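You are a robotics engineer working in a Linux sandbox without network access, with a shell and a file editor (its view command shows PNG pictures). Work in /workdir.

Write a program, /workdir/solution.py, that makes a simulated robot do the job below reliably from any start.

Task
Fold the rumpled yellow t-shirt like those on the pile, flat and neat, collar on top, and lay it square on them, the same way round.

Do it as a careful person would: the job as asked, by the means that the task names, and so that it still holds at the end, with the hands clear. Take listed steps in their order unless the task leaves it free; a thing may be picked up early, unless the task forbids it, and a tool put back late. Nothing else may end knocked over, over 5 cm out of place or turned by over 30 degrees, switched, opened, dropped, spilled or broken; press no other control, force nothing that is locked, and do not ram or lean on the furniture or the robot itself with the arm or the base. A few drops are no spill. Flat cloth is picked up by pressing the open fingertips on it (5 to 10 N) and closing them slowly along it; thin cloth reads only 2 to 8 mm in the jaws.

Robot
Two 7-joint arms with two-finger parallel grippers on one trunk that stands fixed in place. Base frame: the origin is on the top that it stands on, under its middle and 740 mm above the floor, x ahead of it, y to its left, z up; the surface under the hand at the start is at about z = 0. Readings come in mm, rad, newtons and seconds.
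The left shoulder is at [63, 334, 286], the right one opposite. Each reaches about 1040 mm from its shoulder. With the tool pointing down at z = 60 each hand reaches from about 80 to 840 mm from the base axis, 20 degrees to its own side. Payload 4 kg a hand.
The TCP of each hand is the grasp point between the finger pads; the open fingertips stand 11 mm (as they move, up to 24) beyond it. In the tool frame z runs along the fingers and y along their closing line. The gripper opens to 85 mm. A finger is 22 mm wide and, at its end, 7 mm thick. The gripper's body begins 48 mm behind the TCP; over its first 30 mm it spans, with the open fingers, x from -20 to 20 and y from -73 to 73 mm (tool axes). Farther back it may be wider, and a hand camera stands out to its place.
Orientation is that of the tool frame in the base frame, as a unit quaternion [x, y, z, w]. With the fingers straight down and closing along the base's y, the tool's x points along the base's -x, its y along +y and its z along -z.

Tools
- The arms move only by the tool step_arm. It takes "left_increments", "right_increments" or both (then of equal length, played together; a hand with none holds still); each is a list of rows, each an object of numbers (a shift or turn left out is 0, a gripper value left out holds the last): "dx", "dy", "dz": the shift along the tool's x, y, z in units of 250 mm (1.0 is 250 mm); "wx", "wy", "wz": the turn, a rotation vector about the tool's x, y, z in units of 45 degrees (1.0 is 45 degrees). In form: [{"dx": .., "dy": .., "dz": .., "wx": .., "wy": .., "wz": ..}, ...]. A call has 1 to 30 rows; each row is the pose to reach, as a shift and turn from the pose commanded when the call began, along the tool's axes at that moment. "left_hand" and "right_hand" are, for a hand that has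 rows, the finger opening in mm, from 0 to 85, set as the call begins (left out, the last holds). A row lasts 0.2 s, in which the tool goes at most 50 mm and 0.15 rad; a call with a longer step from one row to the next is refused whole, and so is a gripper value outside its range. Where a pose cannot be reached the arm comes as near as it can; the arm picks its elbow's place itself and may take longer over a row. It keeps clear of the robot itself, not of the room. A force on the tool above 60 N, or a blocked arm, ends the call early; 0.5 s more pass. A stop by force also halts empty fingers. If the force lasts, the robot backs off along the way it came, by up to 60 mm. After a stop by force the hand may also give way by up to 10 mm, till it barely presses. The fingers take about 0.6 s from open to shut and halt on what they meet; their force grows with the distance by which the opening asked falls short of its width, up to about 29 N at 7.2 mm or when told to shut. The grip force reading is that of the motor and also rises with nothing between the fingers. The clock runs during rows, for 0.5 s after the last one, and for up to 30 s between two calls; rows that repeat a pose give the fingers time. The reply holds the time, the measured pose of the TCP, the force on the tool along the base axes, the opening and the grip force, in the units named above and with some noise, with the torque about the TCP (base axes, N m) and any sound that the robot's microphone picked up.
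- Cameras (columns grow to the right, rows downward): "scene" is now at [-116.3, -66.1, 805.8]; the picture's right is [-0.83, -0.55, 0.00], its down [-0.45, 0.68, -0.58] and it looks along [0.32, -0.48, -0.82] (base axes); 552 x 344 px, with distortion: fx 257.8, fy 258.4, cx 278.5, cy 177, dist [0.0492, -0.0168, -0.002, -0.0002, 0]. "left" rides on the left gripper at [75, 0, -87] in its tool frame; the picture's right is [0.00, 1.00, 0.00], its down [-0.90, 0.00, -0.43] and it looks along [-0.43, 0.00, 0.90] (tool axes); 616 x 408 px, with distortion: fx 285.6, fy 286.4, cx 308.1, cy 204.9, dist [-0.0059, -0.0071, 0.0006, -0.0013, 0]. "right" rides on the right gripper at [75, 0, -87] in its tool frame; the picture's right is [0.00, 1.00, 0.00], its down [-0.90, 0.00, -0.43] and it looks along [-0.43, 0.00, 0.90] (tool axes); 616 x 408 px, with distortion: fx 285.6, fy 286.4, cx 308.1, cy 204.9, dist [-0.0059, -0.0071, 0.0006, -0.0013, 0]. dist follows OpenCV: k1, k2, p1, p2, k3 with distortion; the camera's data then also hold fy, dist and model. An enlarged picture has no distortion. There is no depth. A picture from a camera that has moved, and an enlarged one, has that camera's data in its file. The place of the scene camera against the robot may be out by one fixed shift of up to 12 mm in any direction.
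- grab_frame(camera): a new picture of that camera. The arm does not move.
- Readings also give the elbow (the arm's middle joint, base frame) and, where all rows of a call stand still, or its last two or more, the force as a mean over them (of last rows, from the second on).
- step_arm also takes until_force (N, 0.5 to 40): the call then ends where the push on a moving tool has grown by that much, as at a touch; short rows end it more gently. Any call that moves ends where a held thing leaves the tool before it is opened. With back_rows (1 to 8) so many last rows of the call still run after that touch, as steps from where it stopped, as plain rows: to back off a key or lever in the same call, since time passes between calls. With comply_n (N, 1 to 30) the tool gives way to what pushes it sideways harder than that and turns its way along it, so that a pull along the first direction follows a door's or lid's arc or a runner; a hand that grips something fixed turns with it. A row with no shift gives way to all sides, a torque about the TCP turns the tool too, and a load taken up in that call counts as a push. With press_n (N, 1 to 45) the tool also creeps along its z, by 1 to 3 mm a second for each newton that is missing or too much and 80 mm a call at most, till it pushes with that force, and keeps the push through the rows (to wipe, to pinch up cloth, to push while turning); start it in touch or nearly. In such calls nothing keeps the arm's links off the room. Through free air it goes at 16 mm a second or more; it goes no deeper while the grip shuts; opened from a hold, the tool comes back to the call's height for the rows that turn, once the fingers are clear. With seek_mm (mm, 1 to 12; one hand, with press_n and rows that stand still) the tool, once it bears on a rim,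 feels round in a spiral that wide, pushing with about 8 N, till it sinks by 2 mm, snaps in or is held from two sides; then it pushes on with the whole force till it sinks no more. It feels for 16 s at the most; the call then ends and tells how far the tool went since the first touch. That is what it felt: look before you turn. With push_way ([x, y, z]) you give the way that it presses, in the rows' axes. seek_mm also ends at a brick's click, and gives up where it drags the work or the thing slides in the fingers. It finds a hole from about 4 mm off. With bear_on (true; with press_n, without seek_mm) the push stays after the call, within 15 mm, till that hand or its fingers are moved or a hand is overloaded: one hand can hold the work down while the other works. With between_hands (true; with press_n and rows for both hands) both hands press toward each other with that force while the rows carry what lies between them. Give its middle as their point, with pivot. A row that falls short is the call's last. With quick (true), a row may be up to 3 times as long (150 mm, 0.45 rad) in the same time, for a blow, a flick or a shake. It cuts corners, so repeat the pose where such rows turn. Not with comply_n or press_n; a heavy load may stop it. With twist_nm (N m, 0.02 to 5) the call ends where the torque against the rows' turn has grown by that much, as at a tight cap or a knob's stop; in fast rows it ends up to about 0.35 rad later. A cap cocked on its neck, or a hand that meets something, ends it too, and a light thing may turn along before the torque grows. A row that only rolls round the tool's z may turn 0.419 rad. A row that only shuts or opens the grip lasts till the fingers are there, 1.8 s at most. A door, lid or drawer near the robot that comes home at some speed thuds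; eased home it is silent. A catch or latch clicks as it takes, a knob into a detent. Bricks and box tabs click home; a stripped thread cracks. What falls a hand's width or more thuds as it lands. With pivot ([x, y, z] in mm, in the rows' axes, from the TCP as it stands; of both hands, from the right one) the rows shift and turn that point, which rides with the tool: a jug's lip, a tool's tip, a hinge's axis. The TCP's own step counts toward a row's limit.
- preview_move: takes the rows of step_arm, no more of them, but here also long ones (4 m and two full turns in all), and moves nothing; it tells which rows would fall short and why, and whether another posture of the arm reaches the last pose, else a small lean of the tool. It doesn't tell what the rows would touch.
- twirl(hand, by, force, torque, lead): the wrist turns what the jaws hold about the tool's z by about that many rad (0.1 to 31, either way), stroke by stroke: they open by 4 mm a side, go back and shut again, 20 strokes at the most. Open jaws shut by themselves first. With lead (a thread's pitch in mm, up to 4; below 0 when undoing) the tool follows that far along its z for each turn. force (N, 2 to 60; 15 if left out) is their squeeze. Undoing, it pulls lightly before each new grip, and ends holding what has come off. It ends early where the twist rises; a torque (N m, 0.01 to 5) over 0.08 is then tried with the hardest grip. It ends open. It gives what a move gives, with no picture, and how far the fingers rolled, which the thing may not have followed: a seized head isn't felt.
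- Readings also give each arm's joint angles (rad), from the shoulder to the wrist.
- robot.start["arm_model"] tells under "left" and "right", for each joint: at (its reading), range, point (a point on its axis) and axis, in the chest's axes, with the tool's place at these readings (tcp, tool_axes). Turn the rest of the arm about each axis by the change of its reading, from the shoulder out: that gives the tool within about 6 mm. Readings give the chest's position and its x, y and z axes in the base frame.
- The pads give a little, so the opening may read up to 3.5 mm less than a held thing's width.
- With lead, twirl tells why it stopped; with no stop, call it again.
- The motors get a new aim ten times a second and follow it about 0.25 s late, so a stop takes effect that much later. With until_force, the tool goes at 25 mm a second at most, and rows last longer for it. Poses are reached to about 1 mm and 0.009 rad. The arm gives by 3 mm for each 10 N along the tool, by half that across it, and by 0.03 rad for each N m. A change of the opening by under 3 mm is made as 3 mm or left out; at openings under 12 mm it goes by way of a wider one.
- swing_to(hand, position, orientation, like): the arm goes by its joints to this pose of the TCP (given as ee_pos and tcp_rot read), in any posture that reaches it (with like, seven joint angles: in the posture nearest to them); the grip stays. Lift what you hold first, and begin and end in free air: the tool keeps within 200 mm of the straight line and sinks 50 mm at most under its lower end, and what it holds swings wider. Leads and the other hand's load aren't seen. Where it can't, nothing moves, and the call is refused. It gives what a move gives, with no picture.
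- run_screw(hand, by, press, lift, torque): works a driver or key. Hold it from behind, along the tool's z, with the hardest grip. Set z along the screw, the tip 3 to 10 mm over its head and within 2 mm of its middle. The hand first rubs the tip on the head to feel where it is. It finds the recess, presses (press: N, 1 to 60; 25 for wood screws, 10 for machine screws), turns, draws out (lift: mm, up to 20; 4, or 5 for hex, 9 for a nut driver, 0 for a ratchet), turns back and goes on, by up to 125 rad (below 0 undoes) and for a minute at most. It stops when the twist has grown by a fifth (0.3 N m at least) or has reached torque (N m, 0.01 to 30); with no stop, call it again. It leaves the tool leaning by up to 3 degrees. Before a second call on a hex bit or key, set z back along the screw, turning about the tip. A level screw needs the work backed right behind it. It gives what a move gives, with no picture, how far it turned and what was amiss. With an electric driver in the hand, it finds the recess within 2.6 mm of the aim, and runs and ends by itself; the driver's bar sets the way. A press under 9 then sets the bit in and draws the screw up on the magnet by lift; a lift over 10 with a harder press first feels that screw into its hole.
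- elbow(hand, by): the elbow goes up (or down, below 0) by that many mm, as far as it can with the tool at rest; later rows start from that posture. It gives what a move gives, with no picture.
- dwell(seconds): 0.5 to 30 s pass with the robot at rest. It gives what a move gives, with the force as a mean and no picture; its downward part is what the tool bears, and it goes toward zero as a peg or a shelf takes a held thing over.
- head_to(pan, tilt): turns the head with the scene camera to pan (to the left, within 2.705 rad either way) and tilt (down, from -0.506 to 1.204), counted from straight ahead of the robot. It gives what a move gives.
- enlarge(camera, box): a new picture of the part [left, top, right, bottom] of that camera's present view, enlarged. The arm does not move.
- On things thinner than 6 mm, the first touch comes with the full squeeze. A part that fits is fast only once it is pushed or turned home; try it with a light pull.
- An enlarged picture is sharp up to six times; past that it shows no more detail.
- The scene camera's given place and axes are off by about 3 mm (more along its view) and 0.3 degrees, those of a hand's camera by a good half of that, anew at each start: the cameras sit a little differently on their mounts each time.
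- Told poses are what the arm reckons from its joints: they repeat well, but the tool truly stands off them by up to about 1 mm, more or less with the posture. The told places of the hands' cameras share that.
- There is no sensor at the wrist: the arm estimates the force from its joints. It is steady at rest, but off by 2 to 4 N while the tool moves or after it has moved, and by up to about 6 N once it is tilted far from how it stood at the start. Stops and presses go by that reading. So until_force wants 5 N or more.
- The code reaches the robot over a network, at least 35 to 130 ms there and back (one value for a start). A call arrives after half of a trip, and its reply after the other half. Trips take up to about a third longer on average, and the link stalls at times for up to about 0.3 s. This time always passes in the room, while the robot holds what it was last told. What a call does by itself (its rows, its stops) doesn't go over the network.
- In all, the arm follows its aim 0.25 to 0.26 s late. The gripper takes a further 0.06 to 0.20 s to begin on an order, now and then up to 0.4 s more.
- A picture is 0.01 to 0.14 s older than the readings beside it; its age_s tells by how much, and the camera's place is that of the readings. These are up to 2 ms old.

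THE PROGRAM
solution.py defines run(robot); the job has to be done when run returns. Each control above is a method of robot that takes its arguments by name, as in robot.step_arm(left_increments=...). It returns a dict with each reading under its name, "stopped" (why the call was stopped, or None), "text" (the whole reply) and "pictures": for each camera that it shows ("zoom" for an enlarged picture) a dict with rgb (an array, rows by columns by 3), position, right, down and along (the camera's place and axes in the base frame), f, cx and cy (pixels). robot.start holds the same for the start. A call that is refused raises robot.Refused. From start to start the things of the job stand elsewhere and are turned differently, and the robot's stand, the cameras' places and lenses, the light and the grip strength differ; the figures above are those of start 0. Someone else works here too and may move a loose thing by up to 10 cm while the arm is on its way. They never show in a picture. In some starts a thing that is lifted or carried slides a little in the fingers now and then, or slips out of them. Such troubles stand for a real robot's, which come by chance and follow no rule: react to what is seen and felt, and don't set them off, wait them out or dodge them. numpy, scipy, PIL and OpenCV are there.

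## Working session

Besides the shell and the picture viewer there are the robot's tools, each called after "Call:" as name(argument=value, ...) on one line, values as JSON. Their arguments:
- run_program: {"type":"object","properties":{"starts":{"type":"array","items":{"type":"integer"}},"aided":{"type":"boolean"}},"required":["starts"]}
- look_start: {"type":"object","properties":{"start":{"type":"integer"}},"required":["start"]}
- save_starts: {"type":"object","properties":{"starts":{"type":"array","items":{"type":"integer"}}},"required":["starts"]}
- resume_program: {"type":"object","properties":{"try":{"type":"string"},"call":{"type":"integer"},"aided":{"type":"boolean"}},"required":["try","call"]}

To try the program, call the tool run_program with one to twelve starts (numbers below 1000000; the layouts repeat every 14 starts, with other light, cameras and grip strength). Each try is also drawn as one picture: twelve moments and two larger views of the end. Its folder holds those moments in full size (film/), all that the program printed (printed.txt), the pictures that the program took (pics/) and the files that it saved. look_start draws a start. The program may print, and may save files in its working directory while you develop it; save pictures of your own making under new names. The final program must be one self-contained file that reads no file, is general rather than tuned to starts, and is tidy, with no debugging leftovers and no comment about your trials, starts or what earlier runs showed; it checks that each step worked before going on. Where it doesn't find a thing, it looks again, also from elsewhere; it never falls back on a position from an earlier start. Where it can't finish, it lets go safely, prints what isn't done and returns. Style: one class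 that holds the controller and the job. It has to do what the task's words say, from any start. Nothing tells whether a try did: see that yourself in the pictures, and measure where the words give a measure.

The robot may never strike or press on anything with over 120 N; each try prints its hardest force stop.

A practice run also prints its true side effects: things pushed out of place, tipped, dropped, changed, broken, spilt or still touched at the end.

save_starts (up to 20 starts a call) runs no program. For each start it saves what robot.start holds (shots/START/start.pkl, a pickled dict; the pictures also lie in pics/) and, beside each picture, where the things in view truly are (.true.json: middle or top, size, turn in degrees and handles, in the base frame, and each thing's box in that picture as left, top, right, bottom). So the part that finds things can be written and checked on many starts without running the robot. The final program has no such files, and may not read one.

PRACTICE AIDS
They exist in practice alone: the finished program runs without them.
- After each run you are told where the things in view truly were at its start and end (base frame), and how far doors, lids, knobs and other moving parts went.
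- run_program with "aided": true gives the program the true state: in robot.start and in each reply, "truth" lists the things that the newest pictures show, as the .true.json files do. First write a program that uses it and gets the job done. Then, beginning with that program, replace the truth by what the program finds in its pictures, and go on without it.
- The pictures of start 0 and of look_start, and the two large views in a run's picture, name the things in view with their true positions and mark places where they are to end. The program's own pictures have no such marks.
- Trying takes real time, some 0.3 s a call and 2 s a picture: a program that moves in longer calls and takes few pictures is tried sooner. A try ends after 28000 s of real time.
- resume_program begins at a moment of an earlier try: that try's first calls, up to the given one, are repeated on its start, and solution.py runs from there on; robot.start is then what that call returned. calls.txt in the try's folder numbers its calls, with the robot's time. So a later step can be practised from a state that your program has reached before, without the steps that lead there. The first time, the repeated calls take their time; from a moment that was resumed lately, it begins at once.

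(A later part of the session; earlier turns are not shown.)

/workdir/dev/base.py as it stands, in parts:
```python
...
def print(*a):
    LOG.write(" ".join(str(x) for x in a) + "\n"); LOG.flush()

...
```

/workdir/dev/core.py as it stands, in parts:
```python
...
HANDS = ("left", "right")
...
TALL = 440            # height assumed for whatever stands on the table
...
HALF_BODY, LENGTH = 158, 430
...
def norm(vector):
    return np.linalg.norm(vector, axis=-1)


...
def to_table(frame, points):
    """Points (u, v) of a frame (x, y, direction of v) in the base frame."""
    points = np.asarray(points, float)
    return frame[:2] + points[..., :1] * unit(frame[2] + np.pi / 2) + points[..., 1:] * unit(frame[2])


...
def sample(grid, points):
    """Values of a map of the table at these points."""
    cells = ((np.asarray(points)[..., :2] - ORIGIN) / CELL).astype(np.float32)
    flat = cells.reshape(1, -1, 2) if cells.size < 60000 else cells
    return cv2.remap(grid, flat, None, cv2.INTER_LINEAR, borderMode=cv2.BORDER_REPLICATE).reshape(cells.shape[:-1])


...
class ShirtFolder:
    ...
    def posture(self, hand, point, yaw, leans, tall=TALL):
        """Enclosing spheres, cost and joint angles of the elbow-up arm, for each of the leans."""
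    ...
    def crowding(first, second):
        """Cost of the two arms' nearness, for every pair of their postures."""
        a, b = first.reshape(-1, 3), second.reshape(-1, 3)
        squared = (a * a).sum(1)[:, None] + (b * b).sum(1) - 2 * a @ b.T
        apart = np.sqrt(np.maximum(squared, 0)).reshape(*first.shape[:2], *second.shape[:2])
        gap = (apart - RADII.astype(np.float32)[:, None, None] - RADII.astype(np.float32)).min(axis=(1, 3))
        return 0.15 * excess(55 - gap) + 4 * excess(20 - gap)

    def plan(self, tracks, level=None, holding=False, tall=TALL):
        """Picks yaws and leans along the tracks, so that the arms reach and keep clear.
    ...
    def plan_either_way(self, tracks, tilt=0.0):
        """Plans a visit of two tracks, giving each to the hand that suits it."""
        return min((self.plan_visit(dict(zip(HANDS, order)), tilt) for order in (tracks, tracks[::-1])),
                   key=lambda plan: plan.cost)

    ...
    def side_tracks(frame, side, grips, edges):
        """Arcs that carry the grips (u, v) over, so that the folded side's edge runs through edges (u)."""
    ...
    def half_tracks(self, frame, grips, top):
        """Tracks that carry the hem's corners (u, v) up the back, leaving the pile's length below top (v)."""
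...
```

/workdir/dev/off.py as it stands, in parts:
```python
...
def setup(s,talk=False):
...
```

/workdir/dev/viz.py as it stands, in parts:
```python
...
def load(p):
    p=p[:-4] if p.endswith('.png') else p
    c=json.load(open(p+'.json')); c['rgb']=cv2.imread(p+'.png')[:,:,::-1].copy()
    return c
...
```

View /workdir/v/s.png

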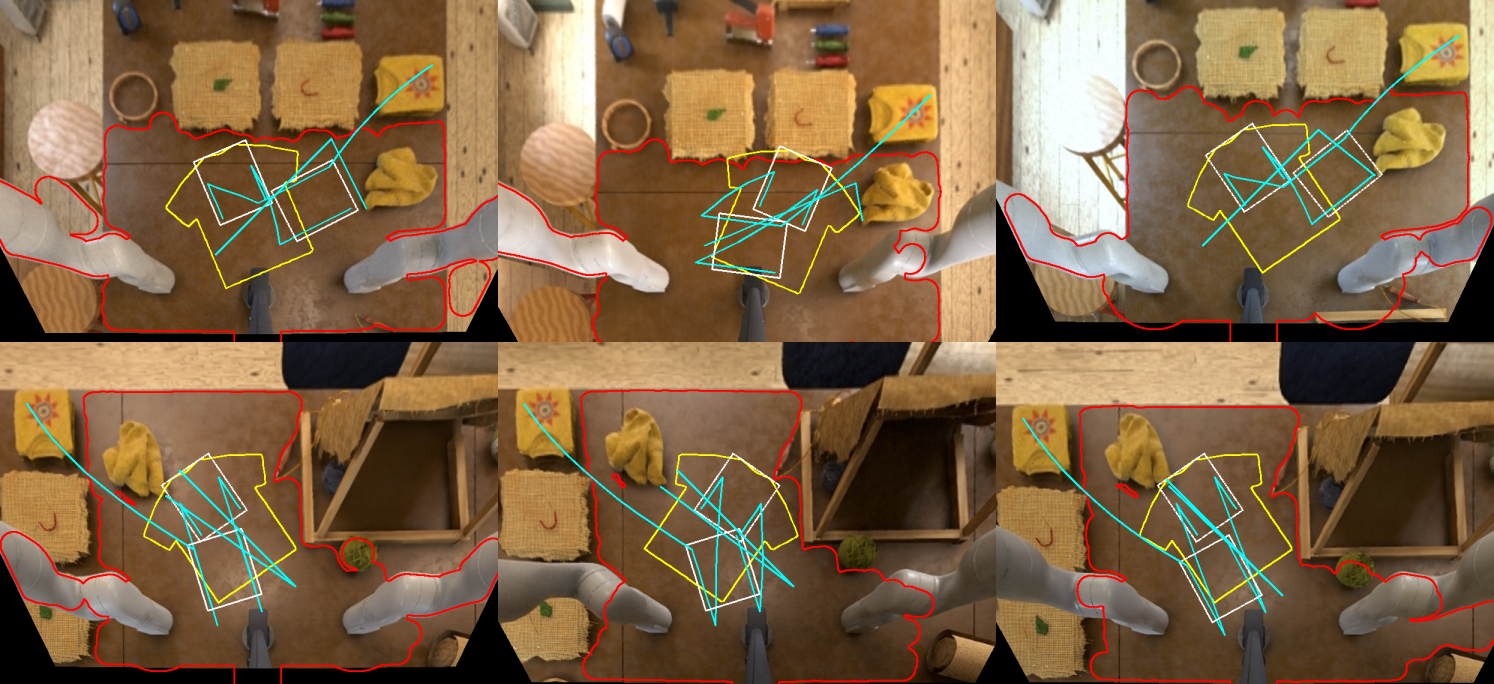

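```bash
cd /workdir; cat > dev/t2.py <<'E'
import sys; sys.path.insert(0,'dev')
from off import *
def detail(f,p,tall=TALL):
    hs=list(p.poses)
    for i in range(len(p.poses[hs[0]])):
        S=[];o=[]
        for h in hs:
            q=p.poses[h][i]; s,c,j=f.posture(h,q[:3],q[3],q[None,4:],tall); S.append(s); o.append(f"{h[0]} {q} c={c[0]:.1f} j={j[0]}")
        print('   ',i,*o,('crowd %.1f'%f.crowding(*S)[0,0]) if len(hs)>1 else '')
if __name__=='__main__':
    f,heap,pic=setup(0); half=94.5
    for fr in ([70,0,0],[90,0,0],[110,0,0]):
        fr=np.array(fr,float)
        p=f.plan_either_way(f.half_tracks(fr,[(half-16,14),(16-half,14)],LENGTH),0.1); print('half',fr,p.cost); detail(f,p)
E
python3 dev/t2.py; grep -n "" runs/015_start8/log.txt | grep -v -e joints -e truth -e pile | cut -c1-200 | head -40; ls runs/014_start8
```

```text
half [70.  0.  0.] 303.717386088526
    0 l [ 78.02 140.87 540.     1.57   0.    -0.3 ] c=0.3 j=[ 1.39 -0.41  0.    1.43 -0.06  1.83  0.16] r [  78.02 -140.87  540.      4.71    0.15    0.3 ] c=0.3 j=[ 1.84 -0.41  0.    1.45  0.23  1.85 -0.18] crowd 0.0
    1 l [ 84.    78.5  490.     1.57   0.    -0.3 ] c=0.3 j=[ 1.42 -0.33  0.    1.57 -0.04  1.6   0.14] r [ 84.   -78.5  490.     4.71   0.15   0.45] c=0.7 j=[ 1.74 -0.44  0.    1.69  0.22  1.47 -0.15] crowd 0.4
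    2 l [ 84.    78.5  394.5    1.57   0.    -0.3 ] c=0.3 j=[ 1.42 -0.37  0.    1.9  -0.05  1.31  0.15] r [ 84.   -78.5  394.5    4.71   0.15   0.45] c=0.7 j=[ 1.74 -0.48  0.    2.02  0.24  1.19 -0.22] crowd 0.4
    3 l [ 84.    78.5  299.     1.57   0.    -0.3 ] c=0.3 j=[ 1.42 -0.34  0.    2.19 -0.05  0.99  0.17] r [ 84.   -78.5  299.     4.71   0.15   0.45] c=0.7 j=[ 1.74 -0.45  0.    2.31  0.29  0.87 -0.31] crowd 0.4
    4 l [ 84.    78.5  203.5    1.57   0.    -0.3 ] c=0.3 j=[ 1.42 -0.19  0.    2.45 -0.08  0.59  0.21] r [ 84.   -78.5  203.5    4.71   0.15   0.3 ] c=0.4 j=[ 1.7  -0.19  0.    2.46  0.33  0.61 -0.38] crowd 1.7
    5 l [ 84.    78.5  108.     1.57   0.1   -0.14] c=10.9 j=[ 1.6   0.19  0.    2.53  0.35  0.31 -0.36] r [ 84.   -78.5  108.     4.71   0.1    0.14] c=10.9 j=[ 1.6   0.19  0.    2.53  0.35  0.31 -0.36] crowd 56.7
    6 l [84.   78.5  28.    1.57  0.1  -0.07] c=41.4 j=[ 1.6   0.53  0.    2.56  1.68  0.1  -1.71] r [ 84.   -78.5   28.     4.71   0.1    0.07] c=41.4 j=[ 1.6   0.53  0.    2.56  1.68  0.1  -1.71] crowd 108.2
    7 l [139.67  78.5   81.1    1.57  -0.45  -0.3 ] c=0.9 j=[ 0.65  0.5   0.    2.43 -0.97  0.63  1.83] r [139.67 -78.5   81.1    4.71   0.15   0.  ] c=0.1 j=[ 1.44  0.35  0.    2.44  0.42  0.37 -0.26] crowd 2.2
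    8 l [195.33  78.5  134.2    1.57  -0.3   -0.45] c=0.9 j=[ 0.49  0.31  0.    2.42 -0.92  0.7   1.88] r [195.33 -78.5  134.2    4.71   0.15   0.15] c=0.1 j=[1.16 0.13 0.   2.44 0.21 0.37 0.22] crowd 0.7
    9 l [251.    78.5  187.3    1.57  -0.15  -0.45] c=0.7 j=[ 0.46  0.14  0.    2.29 -0.71  0.77  1.65] r [251.   -78.5  187.3    4.71   0.15   0.3 ] c=0.3 j=[ 0.83 -0.    0.    2.38 -0.21  0.45  0.91] crowd 0.3
    10 l [332.    78.5  133.65   1.57   0.    -0.45] c=0.6 j=[ 0.41  0.33  0.    2.28 -0.92  0.53  1.97] r [332.   -78.5  133.65   4.71   0.     0.45] c=0.6 j=[ 0.41  0.33  0.    2.28 -0.92  0.53  1.97] crowd 0.0
    11 l [413.    78.5   80.     1.57   0.    -0.45] c=0.6 j=[ 0.32  0.58  0.    2.09 -0.96  0.53  2.11] r [413.   -78.5   80.     4.71   0.     0.45] c=0.6 j=[ 0.32  0.58  0.    2.09 -0.96  0.53  2.11] crowd 0.0
    12 l [438.    78.5   48.     1.57   0.    -0.45] c=0.6 j=[ 0.3   0.68  0.    2.03 -1.02  0.51  2.19] r [438.   -78.5   48.     4.71   0.     0.45] c=0.6 j=[ 0.3   0.68  0.    2.03 -1.02  0.51  2.19] crowd 0.0
    13 l [438.    78.5  128.     1.57   0.    -0.45] c=0.6 j=[ 0.3   0.5   0.    1.98 -0.74  0.66  1.87] r [438.   -78.5  128.     4.71   0.     0.45] c=0.6 j=[ 0.3   0.5   0.    1.98 -0.74  0.66  1.87] crowd 0.0
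    14 l [438.    78.5  218.5    1.57   0.    -0.45] c=0.6 j=[ 0.3   0.34  0.    1.86 -0.57  0.88  1.62] r [438.   -78.5  218.5    4.71   0.     0.45] c=0.6 j=[ 0.3   0.34  0.    1.86 -0.57  0.88  1.62] crowd 0.0
    15 l [438.    78.5  309.     1.57   0.    -0.45] c=0.6 j=[ 0.3   0.24  0.    1.68 -0.48  1.13  1.46] r [438.   -78.5  309.     4.71   0.     0.45] c=0.6 j=[ 0.3   0.24  0.    1.68 -0.48  1.13  1.46] crowd 0.0
    16 l [438.    78.5  399.5    1.57   0.    -0.45] c=0.6 j=[ 0.3   0.2   0.    1.44 -0.44  1.38  1.33] r [438.   -78.5  399.5    4.71   0.     0.45] c=0.6 j=[ 0.3   0.2   0.    1.44 -0.44  1.38  1.33] crowd 0.0
    17 l [438.    78.5  490.     1.57   0.    -0.45] c=0.6 j=[ 0.3   0.21  0.    1.13 -0.43  1.65  1.2 ] r [438.   -78.5  490.     4.71   0.     0.45] c=0.6 j=[ 0.3   0.21  0.    1.13 -0.43  1.65  1.2 ] crowd 0.0
    18 l [364.7  127.26 506.67   1.57   0.    -0.3 ] c=0.3 j=[ 0.35  0.06  0.    1.2  -0.29  1.77  1.15] r [ 364.7  -127.26  506.67    4.71    0.      0.3 ] c=0.3 j=[ 0.35  0.06  0.    1.2  -0.29  1.77  1.15] crowd 0.0
    19 l [291.4  176.01 523.33   1.57   0.    -0.3 ] c=0.3 j=[ 0.26 -0.12  0.    1.32 -0.3   1.85  1.21] r [ 291.4  -176.01  523.33    4.71    0.      0.3 ] c=0.3 j=[ 0.26 -0.12  0.    1.32 -0.3   1.85  1.21] crowd 0.0
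    20 l [218.1  224.77 540.     1.57   0.15  -0.3 ] c=0.6 j=[ 0.12 -0.39  0.    1.44 -0.29  1.89  1.33] r [ 218.1  -224.77  540.      4.71    0.15    0.3 ] c=0.6 j=[ 0.12 -0.39  0.    1.44 -0.29  1.89  1.33] crowd 0.0
half [90.  0.  0.] 288.22839045977406
    0 l [ 92.72 142.86 540.     1.57   0.15  -0.3 ] c=0.3 j=[ 1.7  -0.42  0.    1.45  0.19  1.83 -0.06] r [  92.72 -142.86  540.      4.71    0.      0.3 ] c=0.3 j=[ 1.24 -0.41  0.    1.43 -0.1   1.83  0.29] crowd 0.0
    1 l [104.    78.5  490.     1.57   0.15  -0.3 ] c=0.3 j=[ 1.58 -0.33  0.    1.58  0.15  1.59  0.02] r [104.   -78.5  490.     4.71   0.     0.45] c=0.6 j=[ 1.21 -0.42  0.    1.67 -0.15  1.47  0.34] crowd 0.4
    2 l [104.    78.5  394.5    1.57   0.15  -0.3 ] c=0.3 j=[ 1.58 -0.37  0.    1.92  0.16  1.3  -0.03] r [104.   -78.5  394.5    4.71   0.     0.45] c=0.6 j=[ 1.21 -0.47  0.    2.   -0.17  1.19  0.39] crowd 0.4
    3 l [104.    78.5  299.     1.57   0.15  -0.3 ] c=0.3 j=[ 1.58 -0.34  0.    2.21  0.18  0.98 -0.09] r [104.   -78.5  299.     4.71   0.     0.45] c=0.6 j=[ 1.21 -0.43  0.    2.29 -0.2   0.87  0.46] crowd 0.4
    4 l [104.    78.5  203.5    1.57   0.15  -0.3 ] c=0.3 j=[ 1.58 -0.19  0.    2.46  0.28  0.58 -0.22] r [104.   -78.5  203.5    4.71   0.     0.3 ] c=0.3 j=[ 1.3  -0.18  0.    2.44 -0.14  0.59  0.37] crowd 1.7
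    5 l [104.    78.5  108.     1.57   0.1   -0.14] c=9.3 j=[ 1.51  0.19  0.    2.53  0.32  0.29 -0.23] r [104.   -78.5  108.     4.71   0.1    0.14] c=9.3 j=[ 1.51  0.19  0.    2.53  0.32  0.29 -0.23] crowd 56.7
    6 l [104.    78.5   28.     1.57   0.1   -0.07] c=38.5 j=[ 1.51  0.53  0.    2.56  1.77  0.1  -1.71] r [104.   -78.5   28.     4.71   0.1   -0.  ] c=5.0 j=[ 1.52  0.53  0.    2.49  0.72  0.15 -0.66] crowd 136.0
    7 l [159.67  78.5   81.1    1.57  -0.3   -0.3 ] c=0.6 j=[ 0.7   0.43  0.    2.47 -1.03  0.5   1.84] r [159.67 -78.5   81.1    4.71   0.3    0.  ] c=0.3 j=[ 1.54  0.38  0.    2.45  0.81  0.42 -0.73] crowd 1.9
    8 l [215.33  78.5  134.2    1.57  -0.15  -0.45] c=0.7 j=[ 0.53  0.24  0.    2.47 -1.    0.56  1.93] r [215.33 -78.5  134.2    4.71   0.15   0.15] c=0.1 j=[1.08 0.15 0.   2.42 0.17 0.37 0.34] crowd 1.2
    9 l [271.    78.5  187.3    1.57   0.    -0.45] c=0.6 j=[ 0.51  0.09  0.    2.35 -0.73  0.61  1.65] r [271.   -78.5  187.3    4.71   0.15   0.3 ] c=0.3 j=[ 0.77  0.03  0.    2.35 -0.25  0.46  1.01] crowd 0.4
    10 l [352.    78.5  133.65   1.57   0.    -0.45] c=0.6 j=[ 0.38  0.36  0.    2.22 -0.87  0.55  1.95] r [352.   -78.5  133.65   4.71   0.15   0.3 ] c=0.3 j=[ 0.58  0.29  0.    2.27 -0.54  0.33  1.48] crowd 0.4
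    11 l [433.    78.5   80.     1.57   0.    -0.45] c=0.6 j=[ 0.3   0.6   0.    2.03 -0.91  0.56  2.06] r [433.   -78.5   80.     4.71   0.15   0.3 ] c=0.3 j=[ 0.46  0.53  0.    2.11 -0.73  0.3   1.8 ] crowd 0.4
    12 l [458.    78.5   48.     1.57   0.    -0.45] c=0.6 j=[ 0.29  0.7   0.    1.97 -0.95  0.54  2.13] r [458.   -78.5   48.     4.71   0.15   0.3 ] c=0.3 j=[ 0.43  0.64  0.    2.05 -0.86  0.28  1.96] crowd 0.4
    13 l [458.    78.5  128.     1.57   0.    -0.45] c=0.6 j=[ 0.29  0.53  0.    1.91 -0.71  0.69  1.84] r [458.   -78.5  128.     4.71   0.15   0.3 ] c=0.3 j=[ 0.43  0.46  0.    1.99 -0.47  0.47  1.54] crowd 0.4
    14 l [458.    78.5  218.5    1.57   0.    -0.45] c=0.6 j=[ 0.29  0.38  0.    1.8  -0.56  0.91  1.62] r [458.   -78.5  218.5    4.71   0.15   0.3 ] c=0.3 j=[ 0.43  0.31  0.    1.86 -0.31  0.74  1.35] crowd 0.4
    15 l [458.    78.5  309.     1.57   0.    -0.45] c=0.6 j=[ 0.29  0.28  0.    1.62 -0.47  1.15  1.46] r [458.   -78.5  309.     4.71   0.15   0.3 ] c=0.3 j=[ 0.43  0.21  0.    1.67 -0.25  1.01  1.25] crowd 0.4
    16 l [458.    78.5  399.5    1.57   0.    -0.45] c=0.6 j=[ 0.29  0.24  0.    1.38 -0.44  1.4   1.33] r [458.   -78.5  399.5    4.71   0.15   0.3 ] c=0.3 j=[ 0.43  0.17  0.    1.42 -0.22  1.29  1.18] crowd 0.4
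    17 l [458.    78.5  490.     1.57   0.    -0.45] c=0.6 j=[ 0.29  0.26  0.    1.06 -0.43  1.67  1.21] r [458.   -78.5  490.     4.71   0.15   0.3 ] c=0.3 j=[ 0.43  0.2   0.    1.1  -0.21  1.58  1.11] crowd 0.4
    18 l [378.84 128.51 506.67   1.57   0.    -0.3 ] c=0.3 j=[ 0.33  0.09  0.    1.16 -0.29  1.78  1.16] r [ 378.84 -128.51  506.67    4.71    0.15    0.15] c=0.1 j=[ 0.52  0.04  0.    1.2  -0.06  1.7   1.04] crowd 0.0
    19 l [299.69 178.51 523.33   1.57   0.15  -0.15] c=0.1 j=[ 0.5  -0.16  0.    1.32 -0.06  1.78  1.05] r [ 299.69 -178.51  523.33    4.71    0.15    0.15] c=0.1 j=[ 0.5  -0.16  0.    1.32 -0.06  1.78  1.05] crowd 0.0
    20 l [220.53 228.52 540.     1.57   0.3   -0.15] c=0.4 j=[ 0.68 -0.44  0.    1.45  0.07  1.8   0.92] r [ 220.53 -228.52  540.      4.71    0.3     0.15] c=0.4 j=[ 0.68 -0.44  0.    1.45  0.07  1.8   0.92] crowd 0.0
half [110.   0.   0.] 285.92149607919447
    0 l [106.83 145.89 540.     1.57   0.15  -0.3 ] c=0.3 j=[ 1.56 -0.43  0.    1.45  0.15  1.81  0.07] r [ 106.83 -145.89  540.      4.71    0.      0.3 ] c=0.3 j=[ 1.1  -0.4   0.    1.43 -0.14  1.84  0.41] crowd 0.0
    1 l [124.    78.5  490.     1.57   0.15  -0.3 ] c=0.3 j=[ 1.46 -0.33  0.    1.58  0.11  1.57  0.13] r [124.   -78.5  490.     4.71   0.     0.45] c=0.6 j=[ 1.07 -0.41  0.    1.67 -0.21  1.48  0.48] crowd 0.4
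    2 l [124.    78.5  394.5    1.57   0.15  -0.3 ] c=0.3 j=[ 1.46 -0.37  0.    1.91  0.12  1.28  0.1 ] r [124.   -78.5  394.5    4.71   0.     0.45] c=0.6 j=[ 1.07 -0.44  0.    1.99 -0.23  1.2   0.54] crowd 0.4
    3 l [124.    78.5  299.     1.57   0.15  -0.3 ] c=0.3 j=[ 1.46 -0.34  0.    2.2   0.14  0.96  0.05] r [124.   -78.5  299.     4.71   0.     0.45] c=0.6 j=[ 1.07 -0.41  0.    2.28 -0.27  0.88  0.64] crowd 0.4
    4 l [124.    78.5  203.5    1.57   0.15  -0.3 ] c=0.3 j=[ 1.46 -0.19  0.    2.46  0.21  0.56 -0.05] r [124.   -78.5  203.5    4.71   0.     0.3 ] c=0.3 j=[ 1.19 -0.16  0.    2.43 -0.2   0.6   0.53] crowd 1.7
    5 l [124.    78.5  108.     1.57   0.1   -0.14] c=7.4 j=[ 1.41  0.19  0.    2.52  0.28  0.28 -0.1 ] r [124.   -78.5  108.     4.71   0.1    0.14] c=7.4 j=[ 1.41  0.19  0.    2.52  0.28  0.28 -0.1 ] crowd 56.7
    6 l [124.    78.5   28.     1.57   0.1   -0.07] c=37.4 j=[ 1.43  0.53  0.    2.55  1.81  0.09 -1.66] r [124.   -78.5   28.     4.71   0.1   -0.  ] c=4.4 j=[ 1.44  0.53  0.    2.48  0.73  0.15 -0.59] crowd 136.0
    7 l [179.67  78.5   81.1    1.57  -0.3   -0.3 ] c=0.5 j=[ 0.66  0.44  0.    2.43 -0.94  0.53  1.8 ] r [179.67 -78.5   81.1    4.71   0.3    0.  ] c=0.3 j=[ 1.46  0.38  0.    2.45  0.85  0.4  -0.69] crowd 1.9
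    8 l [235.33  78.5  134.2    1.57  -0.15  -0.45] c=0.7 j=[ 0.49  0.27  0.    2.42 -0.95  0.59  1.92] r [235.33 -78.5  134.2    4.71   0.3    0.15] c=0.3 j=[ 1.18  0.17  0.    2.47  0.73  0.33 -0.28] crowd 0.7
    9 l [291.    78.5  187.3    1.57   0.    -0.45] c=0.6 j=[ 0.47  0.13  0.    2.3  -0.72  0.63  1.68] r [291.   -78.5  187.3    4.71   0.15   0.3 ] c=0.3 j=[ 0.71  0.06  0.    2.31 -0.28  0.47  1.09] crowd 0.4
    10 l [372.    78.5  133.65   1.57   0.    -0.45] c=0.6 j=[ 0.36  0.39  0.    2.17 -0.84  0.58  1.92] r [372.   -78.5  133.65   4.71   0.15   0.3 ] c=0.3 j=[ 0.54  0.32  0.    2.22 -0.52  0.36  1.5 ] crowd 0.4
    11 l [453.    78.5   80.     1.57   0.    -0.45] c=0.6 j=[ 0.29  0.63  0.    1.97 -0.85  0.59  2.01] r [453.   -78.5   80.     4.71   0.15   0.3 ] c=0.3 j=[ 0.43  0.56  0.    2.05 -0.67  0.34  1.75] crowd 0.4
    12 l [478.    78.5   48.     1.57   0.15  -0.45] c=0.9 j=[ 0.3   0.69  0.    2.05 -1.29  0.4   2.47] r [478.   -78.5   48.     4.71   0.15   0.3 ] c=1.1 j=[ 0.41  0.66  0.    1.99 -0.77  0.31  1.88] crowd 0.5
    13 l [478.    78.5  128.     1.57   0.15  -0.45] c=0.7 j=[ 0.3   0.5   0.    1.99 -0.86  0.51  2.  ] r [478.   -78.5  128.     4.71   0.3    0.3 ] c=0.7 j=[ 0.46  0.45  0.    2.07 -0.55  0.26  1.62] crowd 0.4
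    14 l [478.    78.5  218.5    1.57   0.15  -0.45] c=0.7 j=[ 0.3   0.34  0.    1.88 -0.59  0.73  1.68] r [478.   -78.5  218.5    4.71   0.3    0.3 ] c=0.7 j=[ 0.46  0.28  0.    1.94 -0.26  0.53  1.32] crowd 0.4
    15 l [478.    78.5  309.     1.57   0.    -0.45] c=0.6 j=[ 0.27  0.33  0.    1.56 -0.47  1.17  1.47] r [478.   -78.5  309.     4.71   0.3    0.3 ] c=0.7 j=[ 0.46  0.17  0.    1.76 -0.18  0.82  1.21] crowd 0.3
    16 l [478.    78.5  399.5    1.57   0.    -0.45] c=0.6 j=[ 0.27  0.29  0.    1.32 -0.44  1.42  1.34] r [478.   -78.5  399.5    4.71   0.3    0.3 ] c=0.7 j=[ 0.46  0.12  0.    1.52 -0.15  1.1   1.15] crowd 0.3
    17 l [478.    78.5  490.     1.57   0.    -0.45] c=0.6 j=[ 0.27  0.32  0.    0.99 -0.44  1.7   1.21] r [478.   -78.5  490.     4.71   0.3    0.3 ] c=0.5 j=[ 0.46  0.14  0.    1.21 -0.14  1.39  1.11] crowd 0.3
    18 l [392.9  129.69 506.67   1.57   0.    -0.3 ] c=0.3 j=[ 0.32  0.12  0.    1.13 -0.29  1.79  1.18] r [ 392.9  -129.69  506.67    4.71    0.3     0.15] c=0.3 j=[ 0.57 -0.03  0.    1.3   0.03  1.54  1.01] crowd 0.0
    19 l [307.81 180.88 523.33   1.57   0.15  -0.15] c=0.1 j=[ 0.47 -0.15  0.    1.31 -0.07  1.77  1.08] r [ 307.81 -180.88  523.33    4.71    0.3     0.15] c=0.3 j=[ 0.58 -0.24  0.    1.42  0.04  1.63  1.  ] crowd 0.0
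    20 l [222.71 232.06 540.     1.57   0.3   -0.15] c=0.4 j=[ 0.63 -0.44  0.    1.45  0.06  1.79  0.96] r [ 222.71 -232.06  540.      4.71    0.3     0.15] c=0.4 j=[ 0.63 -0.44  0.    1.45  0.06  1.79  0.96] crowd 0.0
1:[168.4] pressed | l p=[272, 106, 27] F=[-0.7, -1.6, 4.1] w=44.9 g=0.4 | r p=[274, -68, 26] F=[-0.2, 1.4, 4.9] w=43.9 g=0.3 
3:[170.4] shut | l p=[274, 105, 31] F=[1.8, -0.8, 11.3] w=7.1 g=22.5 | r p=[276, -68, 30] F=[0.8, 2.0, 9.7] w=7.6 g=17.3 
5:[175.7] hang | l p=[281, 103, 296] F=[-1.3, -2.2, -0.7] w=6.9 g=21.6 | r p=[133, 8, 297] F=[1.5, 1.8, -0.4] w=7.1 g=15.7 
7:[179.2] laid | l p=[413, -103, 32] F=[-3.0, 0.4, 11.4] w=6.9 g=21.9 | r p=[264, -197, 31] F=[-0.1, 4.0, 14.4] w=7.6 g=16.6 
9:[187.1] look | l p=[329, 199, 347] F=[0.2, -0.5, 0.1] w=39.6 g=0.0 | r p=[380, -80, 376] F=[1.4, 1.4, -0.3] w=85.1 g=0.1 
11:[ 412.7 -103.3]
calls.txt
film
film.png
log.txt
pics
printed.txt
solution.py
```

```bash
cd /workdir; n=$(wc -l < dev/base.py); for r in 013 014 015; do echo "== $r"; m=$(grep -n "^def run" runs/${r}_start8/solution.py | cut -d: -f1); tail -n +$m runs/${r}_start8/solution.py; done; grep -v -e truth -e pile runs/014_start8/log.txt | cut -c1-200
```

```text
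== 013
def run(robot):
    b = Base(robot)
    pts = {"left": ([76, 82], 0), "right": ([76, -62], 0)}
    b.move({"left": [200, 130, 200, 1.5 * np.pi - np.pi * 0, 0, 0] if False else b.pose("left", [200, 130, 200], 0, near=1.5 * np.pi), "right": b.pose("right", [200, -130, 200], 0, near=0.5 * np.pi)}, fast=True, grips={"left": 26, "right": 26})
    print(b.cmd, b.r["left_joint angles"], b.r["right_joint angles"])
    b.move({h: [[*p, 100], [*p, 30]] for h, (p, a) in pts.items()})
    b.grip({h: 26 for h in pts}, rows=2, press_n=7)
    b.log("pressed")
    b.shut(pts, press_n=7)
    xf, r = 256, 180
    b.move({h: [[xf - 0.8 * r, p[1], 26 + 0.42 * r], [xf, p[1], 26 + 0.85 * r], [xf + 0.6 * r, p[1], 40 + 0.45 * r], [xf + r - 12, p[1], 45]] for h, (p, a) in pts.items()}, step=35)
    b.log("over")
    b.grip({h: 30 for h in pts})
    b.move({h: b.cmd[h] + [0, 0, 110, 0, 0, 0] for h in pts}, step=30)
    b.move({"left": b.pose("left", [250, 330, 350]), "right": [400, -20, 380, np.pi, 0.25, 0]}, fast=True, grips={"right": 85})
    b.zoom("right", [150, 20, 470, 330])
    b.log("look")
== 014
def run(robot):
    b = Base(robot)
    h = "right"
    yaw = 1.5 * np.pi
    b.move({"left": [330, 330, 200, np.pi / 2, 0, -0.9], h: [266, 18, 100, yaw, 0.12, 0]}, fast=True, grips={h: 42})
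    b.move({h: [266, 18, 30]})
    b.grip({h: 42}, rows=2, press_n=7)
    b.log("pressed")
    b.shot("left")
    b.shut([h], press_n=7)
    b.shot("left")
    b.move({h: [[275, 18, 70]]}, step=30)
    b.shot("left")
    b.move({h: [[330, 18, 180], [400, 18, 290], [250, 18, 300]]}, hold=2)
    b.log("hang")
    b.shot("left"); b.zoom("scene", [160, 60, 400, 240])
    b.move({h: [[220, 18, 265], [440, 18, 40, yaw, -0.3, 0], [460, 18, 28, yaw, -0.3, 0]]}, step=35)
    b.log("laid")
    b.grip({h: 42})
    b.move({h: b.cmd[h] + [20, 0, 110, 0, 0, 0]}, step=30)
    b.move({"right": [400, -20, 380, np.pi, 0.25, 0]}, fast=True, grips={"right": 85})
    b.zoom("right", [150, 20, 470, 330])
    b.log("look")
== 015
def run(robot):
    b = Base(robot)
    b.head(-0.25, 1.0)
    b.move({"left": [274, 130, 150, 1.5 * np.pi, 0, 0], "right": [274, -100, 150, 0.5 * np.pi, 0, 0]}, fast=True, grips={"left": 44, "right": 44})
    b.move({"left": [[272, 107, 80, 1.5 * np.pi, 0.12, 0], [272, 107, 28]], "right": [[272, -69, 80, 0.5 * np.pi, 0.12, 0], [272, -69, 28]]})
    b.grip({h: 44 for h in HANDS}, rows=3, press_n=8)
    b.log("pressed")
    b.shut(HANDS, press_n=8)
    def both(c, z, a, w=88, lean=0):
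        n = unit(a + np.pi / 2) * w
        return [*(c + n), z, 1.5 * np.pi + a, *(lean * unit(a))], [*(c - n), z, 0.5 * np.pi + a, *(lean * unit(a))]
    def go(ws, **kw):
        b.move({"left": [w[0] for w in ws], "right": [w[1] for w in ws]}, **kw)
    a = -1.0
    end = np.array([340, -150.0])
    go([both(np.array([285, 19]), 80, 0), both(np.array([400, 19]), 270, 0), both(np.array([350, 19]), 300, 0)], hold=1)
    b.zoom("scene", [130, 60, 370, 240])
    go([both(end - 245 * unit(a), 300, a)], hold=2)
    b.log("hang")
    b.zoom("scene", [130, 60, 370, 240])
    go([both(end - 235 * unit(a), 255, a), both(end - 15 * unit(a), 45, a), both(end, 30, a)], step=35)
    b.log("laid")
    corner = b.pos("left")[:2]
    b.grip({h: 40 for h in HANDS})
    b.move({h: b.cmd[h] + [0, 0, 110, 0, 0, 0] for h in HANDS}, step=30)
    b.move({"left": b.pose("left", [330, 200, 350]), "right": b.pose("right", [300, -250, 250])}, fast=True)
    b.move({"right": [380, -80, 380, np.pi, 0.25, 0]}, fast=True, grips={"right": 85})
    b.zoom("right", [150, 20, 470, 330])
    b.log("look")
    print(corner)
[166.6] pressed | l p=[330, 329, 200] F=[-0.1, -0.1, 1.3] w=29.7 g=0.0 | r p=[268, 19, 25] F=[0.8, 0.6, 1.2] w=42.1 g=0.1 
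[168.2] shut | l p=[330, 329, 200] F=[0.0, -0.2, 1.2] w=29.7 g=0.0 | r p=[269, 19, 27] F=[1.8, 1.1, 6.4] w=3.9 g=21.8 
[172.3] hang | l p=[330, 329, 200] F=[0.0, -0.2, 1.4] w=29.7 g=0.0 | r p=[250, 18, 297] F=[0.6, 0.7, -0.3] w=3.9 g=21.8 
[175.5] laid | l p=[331, 329, 200] F=[0.0, -0.1, 1.3] w=29.7 g=0.1 | r p=[459, 18, 26] F=[-0.6, 1.8, 6.3] w=4.4 g=23.0 
[181.6] look | l p=[330, 329, 200] F=[-0.2, -0.2, 1.4] w=29.7 g=0.0 | r p=[400, -20, 376] F=[0.5, 0.7, -0.2] w=85.1 g=0.0 
```

```bash
cd /workdir; grep -v -e truth -e pile runs/013_start8/log.txt | cut -c1-260;  grep -v -e truth -e pile runs/015_start8/log.txt | cut -c1-260; grep -n "def pose" -A14 dev/base.py; python3 -c "
import pickle
s=pickle.load(open('shots/0/start.pkl','rb'));print([ (j['range']) for j in s['arm_model']['left']['joints']] if 'joints' in s['arm_model']['left'] else s['arm_model']['left'])"
```

```text
{'left': array([200.        , 130.        , 200.        ,   4.71238898,
         0.        ,   0.        ]), 'right': array([ 200.        , -130.        ,  200.        ,    1.57079633,
          0.        ,    0.        ])} [2.274, 0.634, 1.976, 2.279, -0.621, 1.213, -1.538] [-2.114, 0.0, -2.976, 2.251, 0.0, 0.892, -2.433]
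[139.8] pressed | l p=[78, 81, 28] F=[-1.8, -1.2, 7.0] w=26.0 g=0.1 | r p=[74, -63, 30] F=[1.2, 0.0, 6.4] w=26.5 g=0.5 
[149.4] shut | l p=[79, 81, 28] F=[0.8, -1.0, 7.3] w=8.7 g=3.3 | r p=[74, -62, 30] F=[0.3, 2.8, 7.1] w=2.3 g=20.6 
[155.8] over | l p=[423, 82, 43] F=[-2.6, -0.7, 2.7] w=2.3 g=15.2 | r p=[424, -62, 41] F=[0.7, 0.5, -0.4] w=2.3 g=20.7 
[161.7] look | l p=[249, 330, 349] F=[-0.5, -1.2, -1.5] w=29.7 g=0.2 | r p=[402, -20, 375] F=[1.6, 2.2, -0.7] w=85.1 g=0.0 
[168.4] pressed | l p=[272, 106, 27] F=[-0.7, -1.6, 4.1] w=44.9 g=0.4 | r p=[274, -68, 26] F=[-0.2, 1.4, 4.9] w=43.9 g=0.3 
[170.4] shut | l p=[274, 105, 31] F=[1.8, -0.8, 11.3] w=7.1 g=22.5 | r p=[276, -68, 30] F=[0.8, 2.0, 9.7] w=7.6 g=17.3 
[175.7] hang | l p=[281, 103, 296] F=[-1.3, -2.2, -0.7] w=6.9 g=21.6 | r p=[133, 8, 297] F=[1.5, 1.8, -0.4] w=7.1 g=15.7 
[179.2] laid | l p=[413, -103, 32] F=[-3.0, 0.4, 11.4] w=6.9 g=21.9 | r p=[264, -197, 31] F=[-0.1, 4.0, 14.4] w=7.6 g=16.6 
[187.1] look | l p=[329, 199, 347] F=[0.2, -0.5, 0.1] w=39.6 g=0.0 | r p=[380, -80, 376] F=[1.4, 1.4, -0.3] w=85.1 g=0.1 
[ 412.7 -103.3]
172:    def pose(self, h, p, line=None, near=None):
173-        """Tool at p, closing along the direction angle `line`, with level fingertips."""
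174-        yaw = azimuth(h, p) + np.pi if near is None else near
175-        if line is None:
176-            return reachable(h, [*p, yaw, 0, 0])
177-        yaw += wrap(line - np.pi / 2 - yaw, np.pi)
178-        return reachable(h, [*p, yaw, 0, 0], unit(yaw))
179-
180-    def shut(self, hands, **kw):
181-        self.grip({h: 0 for h in hands}, rows=2, **kw)
182-        for _ in range(5):
183-            if all(self.r[h + "_gripper_force"] > 14 for h in hands):
184-                break
185-            self.grip({h: 0 for h in hands}, rows=1)
186-        self.log("shut")
{'at': [0.68661, 0.78732, 0.06283, 0.73374, -0.04468, 1.62089, 2.49652], 'range': [[-3.05433, 3.05433], [-2.19911, 2.19911], [-3.05433, 3.05433], [0.03491, 2.53073], [-3.05433, 3.05433], [-2.04204, 2.04204], [-3.05433, 3.05433]], 'point': [[60.0, 330.0, -128.3], [63.4, 334.2, 0.0], [182.7, 244.6, 148.5], [294.2, 145.0, 296.7], [456.8, 14.8, 307.0], [541.2, -48.9, 312.3], [541.2, -49.1, 144.9]], 'axis': [[0.0, 0.0, -1.0], [0.634, 0.7734, 0.0], [0.5479, -0.4492, 0.7057], [0.5984, 0.7999, 0.0445], [0.7984, -0.6001, 0.0507], [0.6008, 0.7994, -0.0001], [0.0004, -0.0004, -1.0]], 'slides': [False, False, False, False, False, False, False], 'tcp': [541.2, -49.2, 2.8], 'tool_axes': [[-1.0, -0.0005, -0.0004], [-0.0005, 1.0, -0.0004], [0.0004, -0.0004, -1.0]]}
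```

```bash
cd /workdir; cat > dev/t3.py <<'E'
import sys; sys.path.insert(0,'dev')
from off import *
for s in map(int,sys.argv[1:]):
    f,heap,pic=setup(s); self=f
    blurred = cv2.GaussianBlur(np.minimum(self.floor_cost, 60), (0, 0), 65)
    self.work_middle = self.cells.reshape(-1, 2)[np.argmin(blurred)]
    pattern, half = self.pattern(), self.pile.size[0] / 2
    hems = self.cells[::10, ::10][self.floor_cost[::10, ::10] < 5]
    print('layout',s)
    for angle in np.arange(-6,7)*0.26:
        points = hems[:, None] + to_table(np.array([0, 0, angle]), pattern)
        costs = np.minimum(sample(self.floor_cost, points), 200).mean(1)+0.1 * (norm(points.mean(1) - self.work_middle) / 100) ** 2
        for k in range(2):
            best=np.argmin(costs); frame=np.array([*hems[best],angle]); floor=costs[best]
            costs = costs + 1e3 * (norm(hems - hems[best]) < 55)
            moves = [self.side_tracks(frame, s, [(s * 142, 18), (s * 222, 318)], [s * half] * 2) for s in (1, -1)]
            moves.append(self.half_tracks(frame, [(half - 16, 14), (16 - half, 14)], LENGTH))
            moves.append([[(*to_table(frame, (s * 144, v)), z, frame[2] + s * np.pi / 2) for v, z in ((14, 30), (450, 430))] for s in (1, -1)])
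            cs=[min(self.plan(dict(zip(HANDS, order)), {0: 0.0}).cost for order in (tracks, tracks[::-1])) for tracks in moves]
            print('  ',frame,'floor %.1f'%floor,'minroom %.0f'%sample(self.room,points[best]).min(),'pole %.0f'%norm(points[best]).min(),np.array(cs).round(0))
E
(python3 dev/t3.py 0 4 11 > /tmp/a.txt &  python3 dev/t3.py 2 7 > /tmp/b.txt; wait); cat /tmp/a.txt /tmp/b.txt
```

```text
layout 0
   [290.   200.    -1.56] floor 0.6 minroom -13 pole 105 [22.  4.  1.  2.]
   [310.   140.    -1.56] floor 1.6 minroom -3 pole 154 [29.  2.  1.  4.]
   [210.  220.   -1.3] floor 0.7 minroom 7 pole 103 [11.  8.  1.  1.]
   [210.  160.   -1.3] floor 2.2 minroom 4 pole 87 [12. 10.  1.  2.]
   [170.   200.    -1.04] floor 0.6 minroom -2 pole 90 [9. 5. 2. 8.]
   [170.   140.    -1.04] floor 2.2 minroom -8 pole 60 [14. 15.  3. 11.]
   [150.   180.    -0.78] floor 0.5 minroom -4 pole 75 [ 8.  4.  5. 16.]
   [150.   120.    -0.78] floor 1.3 minroom -14 pole 44 [10.  9.  7. 36.]
   [110.    60.    -0.52] floor 0.2 minroom 2 pole 66 [ 1.  2. 26. 22.]
   [110.     0.    -0.52] floor 0.8 minroom 6 pole 95 [ 3.  1.  9. 14.]
   [70.   20.   -0.26] floor 0.1 minroom 28 pole 63 [ 0.  1. 41.  8.]
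   [110.    60.    -0.26] floor 0.7 minroom -16 pole 91 [ 2.  0. 41. 10.]
   [70.  0.  0.] floor 0.1 minroom 26 pole 70 [  0.   0. 129.  10.]
   [110.  40.   0.] floor 1.0 minroom -13 pole 110 [ 1.  0. 41. 16.]
   [ 90.   -20.     0.26] floor 0.1 minroom 6 pole 82 [ 0.  1. 22. 10.]
   [ 90.   -80.     0.26] floor 0.8 minroom 10 pole 66 [ 1.  1. 63. 11.]
   [110.   -40.     0.52] floor 0.2 minroom 4 pole 76 [ 1.  3. 13. 17.]
   [ 110.   -100.      0.52] floor 0.6 minroom 6 pole 46 [ 6.  6. 27. 20.]
   [ 130.   -160.      0.78] floor 0.8 minroom -5 pole 47 [27. 11.  6. 41.]
   [150.   -80.     0.78] floor 1.4 minroom -20 pole 51 [ 5. 18.  6. 21.]
   [ 170.   -200.      1.04] floor 0.8 minroom -11 pole 90 [ 5. 15.  2.  3.]
   [ 190.   -140.      1.04] floor 2.0 minroom -25 pole 77 [11. 26.  1. 10.]
   [ 230.  -200.     1.3] floor 0.6 minroom -7 pole 117 [ 3. 27.  0.  2.]
   [ 170.  -220.     1.3] floor 1.5 minroom 40 pole 65 [33.  2.  2.  7.]
   [ 310.   -200.      1.56] floor 0.2 minroom 4 pole 123 [ 1. 28.  1.  2.]
   [ 250.   -200.      1.56] floor 1.1 minroom 60 pole 71 [55.  1.  1.  2.]
layout 4
   [230.   200.    -1.56] floor 2.9 minroom -22 pole 56 [51. 67.  1.  4.]
   [250.   260.    -1.56] floor 5.1 minroom -40 pole 42 [65. 97.  2.  8.]
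   [170.  220.   -1.3] floor 2.6 minroom -25 pole 65 [44. 33.  2.  8.]
   [170.  160.   -1.3] floor 5.0 minroom -33 pole 49 [45. 33.  4. 15.]
   [130.   180.    -1.04] floor 4.9 minroom -39 pole 45 [41. 24.  6. 26.]
   [130.   120.    -1.04] floor 9.5 minroom -42 pole 16 [ 43. 230.  12.  83.]
   [ 90.   160.    -0.78] floor 6.4 minroom -38 pole 20 [39. 42. 20. 73.]
   [ 90.   100.    -0.78] floor 8.3 minroom -37 pole 9 [ 32. 250.  44. 162.]
   [70.   40.   -0.52] floor 5.0 minroom -32 pole 41 [23. 13. 39. 31.]
   [ 50.   100.    -0.52] floor 6.0 minroom -17 pole 8 [ 15. 232. 211. 124.]
   [50.   20.   -0.26] floor 2.9 minroom -23 pole 43 [ 7.  7. 55. 25.]
   [ 50.   -40.    -0.26] floor 4.4 minroom -28 pole 59 [ 4.  2. 41. 24.]
   [50. 20.  0.] floor 3.3 minroom -35 pole 50 [  5.   4. 132.  26.]
   [ 30. -60.   0.] floor 3.7 minroom -9 pole 30 [ 34.   4. 200.  32.]
   [ 50.   -20.     0.26] floor 2.9 minroom -32 pole 43 [10.  5. 52. 20.]
   [50.   40.    0.26] floor 4.5 minroom -30 pole 59 [ 2.  4. 46. 23.]
   [ 70.   -40.     0.52] floor 4.9 minroom -33 pole 41 [13. 19. 44. 32.]
   [  50.   -100.      0.52] floor 6.1 minroom -16 pole 6 [232.  15. 209. 121.]
   [  90.   -160.      0.78] floor 6.6 minroom -39 pole 19 [42. 38. 21. 71.]
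   [  90.   -100.      0.78] floor 8.2 minroom -32 pole 6 [251.  28.  47. 166.]
   [ 130.   -180.      1.04] floor 4.9 minroom -37 pole 46 [24. 38.  9. 29.]
   [ 130.   -120.      1.04] floor 9.8 minroom -49 pole 15 [231.  40.  13.  83.]
   [ 170.  -220.     1.3] floor 2.8 minroom -30 pole 65 [33. 43.  3. 11.]
   [ 170.  -160.     1.3] floor 5.2 minroom -35 pole 49 [33. 43.  5. 14.]
   [ 230.   -200.      1.56] floor 2.9 minroom -14 pole 55 [67. 53.  1.  4.]
   [ 250.   -140.      1.56] floor 5.4 minroom -43 pole 94 [16. 58.  3. 10.]
layout 11
   [350.   200.    -1.56] floor 0.0 minroom 25 pole 159 [8. 1. 0. 3.]
   [370.   280.    -1.56] floor 0.1 minroom 16 pole 143 [12.  2.  1.  2.]
   [290.  220.   -1.3] floor 0.0 minroom 24 pole 177 [6. 1. 1. 2.]
   [290.  160.   -1.3] floor 0.4 minroom 10 pole 164 [10.  3.  1.  3.]
   [250.   160.    -1.04] floor 0.0 minroom 16 pole 139 [10.  4.  1.  7.]
   [210.   200.    -1.04] floor 0.0 minroom 26 pole 124 [4. 3. 1. 2.]
   [170.   160.    -0.78] floor 0.0 minroom 22 pole 77 [2. 2. 3. 4.]
   [190.   100.    -0.78] floor 0.0 minroom 19 pole 83 [5. 1. 3. 4.]
   [150.   100.    -0.52] floor 0.0 minroom 32 pole 81 [ 1.  0. 11.  3.]
   [150.    40.    -0.52] floor 0.0 minroom 36 pole 110 [1. 0. 5. 7.]
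   [150.    40.    -0.26] floor 0.0 minroom 26 pole 135 [ 0.  0. 15.  9.]
   [90.   20.   -0.26] floor 0.1 minroom 90 pole 82 [ 0.  0. 21.  7.]
   [130.   0.   0.] floor 0.0 minroom 33 pole 130 [ 0.  0. 29.  4.]
   [170. -40.   0.] floor 0.1 minroom 12 pole 170 [ 0.  0. 12.  8.]
   [150.   -40.     0.26] floor 0.0 minroom 31 pole 135 [ 0.  0. 14.  7.]
   [ 90.   -20.     0.26] floor 0.1 minroom 78 pole 82 [ 0.  0. 21.  7.]
   [ 150.   -100.      0.52] floor 0.0 minroom 41 pole 81 [ 0.  1. 11.  2.]
   [ 170.   -160.      0.52] floor 0.0 minroom 27 pole 94 [0. 1. 6. 7.]
   [ 190.   -160.      0.78] floor 0.0 minroom 23 pole 92 [1. 2. 3. 7.]
   [ 190.   -100.      0.78] floor 0.0 minroom 22 pole 80 [1. 2. 3. 6.]
   [ 230.   -200.      1.04] floor 0.0 minroom 24 pole 142 [2. 5. 1. 3.]
   [ 230.   -140.      1.04] floor 0.3 minroom 12 pole 111 [8. 3. 1. 3.]
   [ 270.  -200.     1.3] floor 0.1 minroom 15 pole 156 [2. 3. 1. 2.]
   [ 310.  -240.     1.3] floor 0.2 minroom 5 pole 190 [ 1. 13.  1.  3.]
   [ 330.   -200.      1.56] floor 0.0 minroom 31 pole 141 [1. 1. 1. 2.]
   [ 370.   -160.      1.56] floor 0.1 minroom 14 pole 194 [1. 2. 0. 4.]
layout 2
   [390.   340.    -1.56] floor 0.3 minroom 6 pole 156 [5. 4. 1. 9.]
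   [350.   300.    -1.56] floor 0.6 minroom -3 pole 119 [4. 3. 2. 8.]
   [350.  300.   -1.3] floor 0.5 minroom -14 pole 217 [ 5.  1.  4. 13.]
   [390.  340.   -1.3] floor 0.8 minroom -4 pole 249 [10.  1.  1.  5.]
   [310.   300.    -1.04] floor 0.3 minroom -3 pole 261 [4. 1. 1. 8.]
   [250.   280.    -1.04] floor 0.7 minroom 8 pole 199 [2. 2. 1. 8.]
   [230.   260.    -0.78] floor 0.1 minroom 13 pole 189 [1. 3. 2. 7.]
   [270.   300.    -0.78] floor 0.5 minroom 13 pole 245 [26.  1.  2.  3.]
   [210.   240.    -0.52] floor 0.3 minroom 14 pole 170 [1. 3. 3. 5.]
   [170.   200.    -0.52] floor 1.0 minroom -21 pole 114 [ 1. 16.  6.  8.]
   [190.   180.    -0.26] floor 0.5 minroom 2 pole 154 [ 1.  7. 19. 13.]
   [230.   220.    -0.26] floor 1.5 minroom 4 pole 204 [3. 2. 5. 3.]
   [170. 100.   0.] floor 0.8 minroom -9 pole 170 [ 0. 24. 30.  9.]
   [210. 140.   0.] floor 1.2 minroom -17 pole 210 [ 1. 14. 23.  4.]
   [130.    20.     0.26] floor 0.4 minroom -2 pole 131 [ 0. 22. 15.  7.]
   [70.    0.    0.26] floor 0.7 minroom -4 pole 68 [ 1. 32. 23. 16.]
   [190.     0.     0.52] floor 0.1 minroom 9 pole 165 [0. 4. 6. 8.]
   [110.   -40.     0.52] floor 0.2 minroom 13 pole 76 [ 1.  8. 11.  8.]
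   [210.   -20.     0.78] floor 0.0 minroom 21 pole 135 [0. 2. 3. 8.]
   [270.   -20.     0.78] floor 0.2 minroom 20 pole 184 [0. 2. 4. 8.]
   [290.   -60.     1.04] floor 0.1 minroom 7 pole 155 [ 1.  4.  4. 10.]
   [250.   -20.     1.04] floor 0.7 minroom 42 pole 129 [7. 0. 1. 6.]
   [350.  -80.    1.3] floor 0.4 minroom 6 pole 201 [ 6. 13.  3. 18.]
   [ 310.  -120.     1.3] floor 1.3 minroom -19 pole 173 [ 4. 18. 16. 15.]
   [ 370.   -120.      1.56] floor 0.7 minroom -3 pole 213 [ 3. 17. 14. 18.]
   [410.   -80.     1.56] floor 1.2 minroom -17 pole 253 [ 3. 20.  7. 15.]
layout 7
   [390.   340.    -1.56] floor 0.5 minroom -8 pole 156 [9. 4. 3. 8.]
   [350.   300.    -1.56] floor 0.8 minroom -13 pole 119 [ 5.  3.  4. 18.]
   [350.  320.   -1.3] floor 0.7 minroom -12 pole 213 [5. 2. 1. 8.]
   [390.  360.   -1.3] floor 1.2 minroom 1 pole 248 [30.  3. 13.  4.]
   [310.   300.    -1.04] floor 0.5 minroom -14 pole 261 [5. 2. 2. 9.]
   [250.   280.    -1.04] floor 0.9 minroom -11 pole 199 [2. 2. 1. 9.]
   [250.   280.    -0.78] floor 0.4 minroom -8 pole 217 [4. 3. 3. 6.]
   [210.   240.    -0.78] floor 1.0 minroom -11 pole 160 [ 2. 12.  3. 10.]
   [210.   240.    -0.52] floor 0.4 minroom -6 pole 170 [ 1.  4.  5. 12.]
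   [170.   200.    -0.52] floor 1.4 minroom -23 pole 114 [ 1. 20.  8.  8.]
   [190.   180.    -0.26] floor 0.8 minroom -13 pole 154 [ 1.  8. 19. 12.]
   [190.   240.    -0.26] floor 1.6 minroom 10 pole 177 [10.  3. 12.  2.]
   [170. 120.   0.] floor 1.6 minroom -24 pole 170 [ 3. 22. 40.  6.]
   [210. 160.   0.] floor 1.7 minroom -2 pole 210 [ 4. 15. 27.  4.]
   [230.    60.     0.26] floor 0.7 minroom 2 pole 238 [ 7.  6. 11.  8.]
   [70.    0.    0.26] floor 0.8 minroom -4 pole 68 [ 1. 40. 25.  9.]
   [210.     0.     0.52] floor 0.0 minroom 16 pole 182 [ 0.  5.  8. 12.]
   [150.     0.     0.52] floor 0.2 minroom 8 pole 130 [ 0.  4.  7. 15.]
   [210.   -20.     0.78] floor 0.0 minroom 20 pole 135 [0. 3. 3. 7.]
   [270.   -20.     0.78] floor 0.2 minroom 16 pole 184 [ 0.  7.  4. 20.]
   [270.   -60.     1.04] floor 0.2 minroom 11 pole 135 [ 2. 10.  4. 16.]
   [270.     0.     1.04] floor 0.7 minroom 16 pole 156 [3. 1. 2. 7.]
   [330.  -80.    1.3] floor 1.0 minroom -10 pole 182 [ 9. 30.  4. 24.]
   [370.  -40.    1.3] floor 1.6 minroom -13 pole 218 [ 4. 24.  9. 16.]
   [410.   -80.     1.56] floor 1.3 minroom -15 pole 253 [ 3. 31. 23. 10.]
   [ 350.   -120.      1.56] floor 1.9 minroom -24 pole 193 [ 3. 35. 20. 24.]
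```

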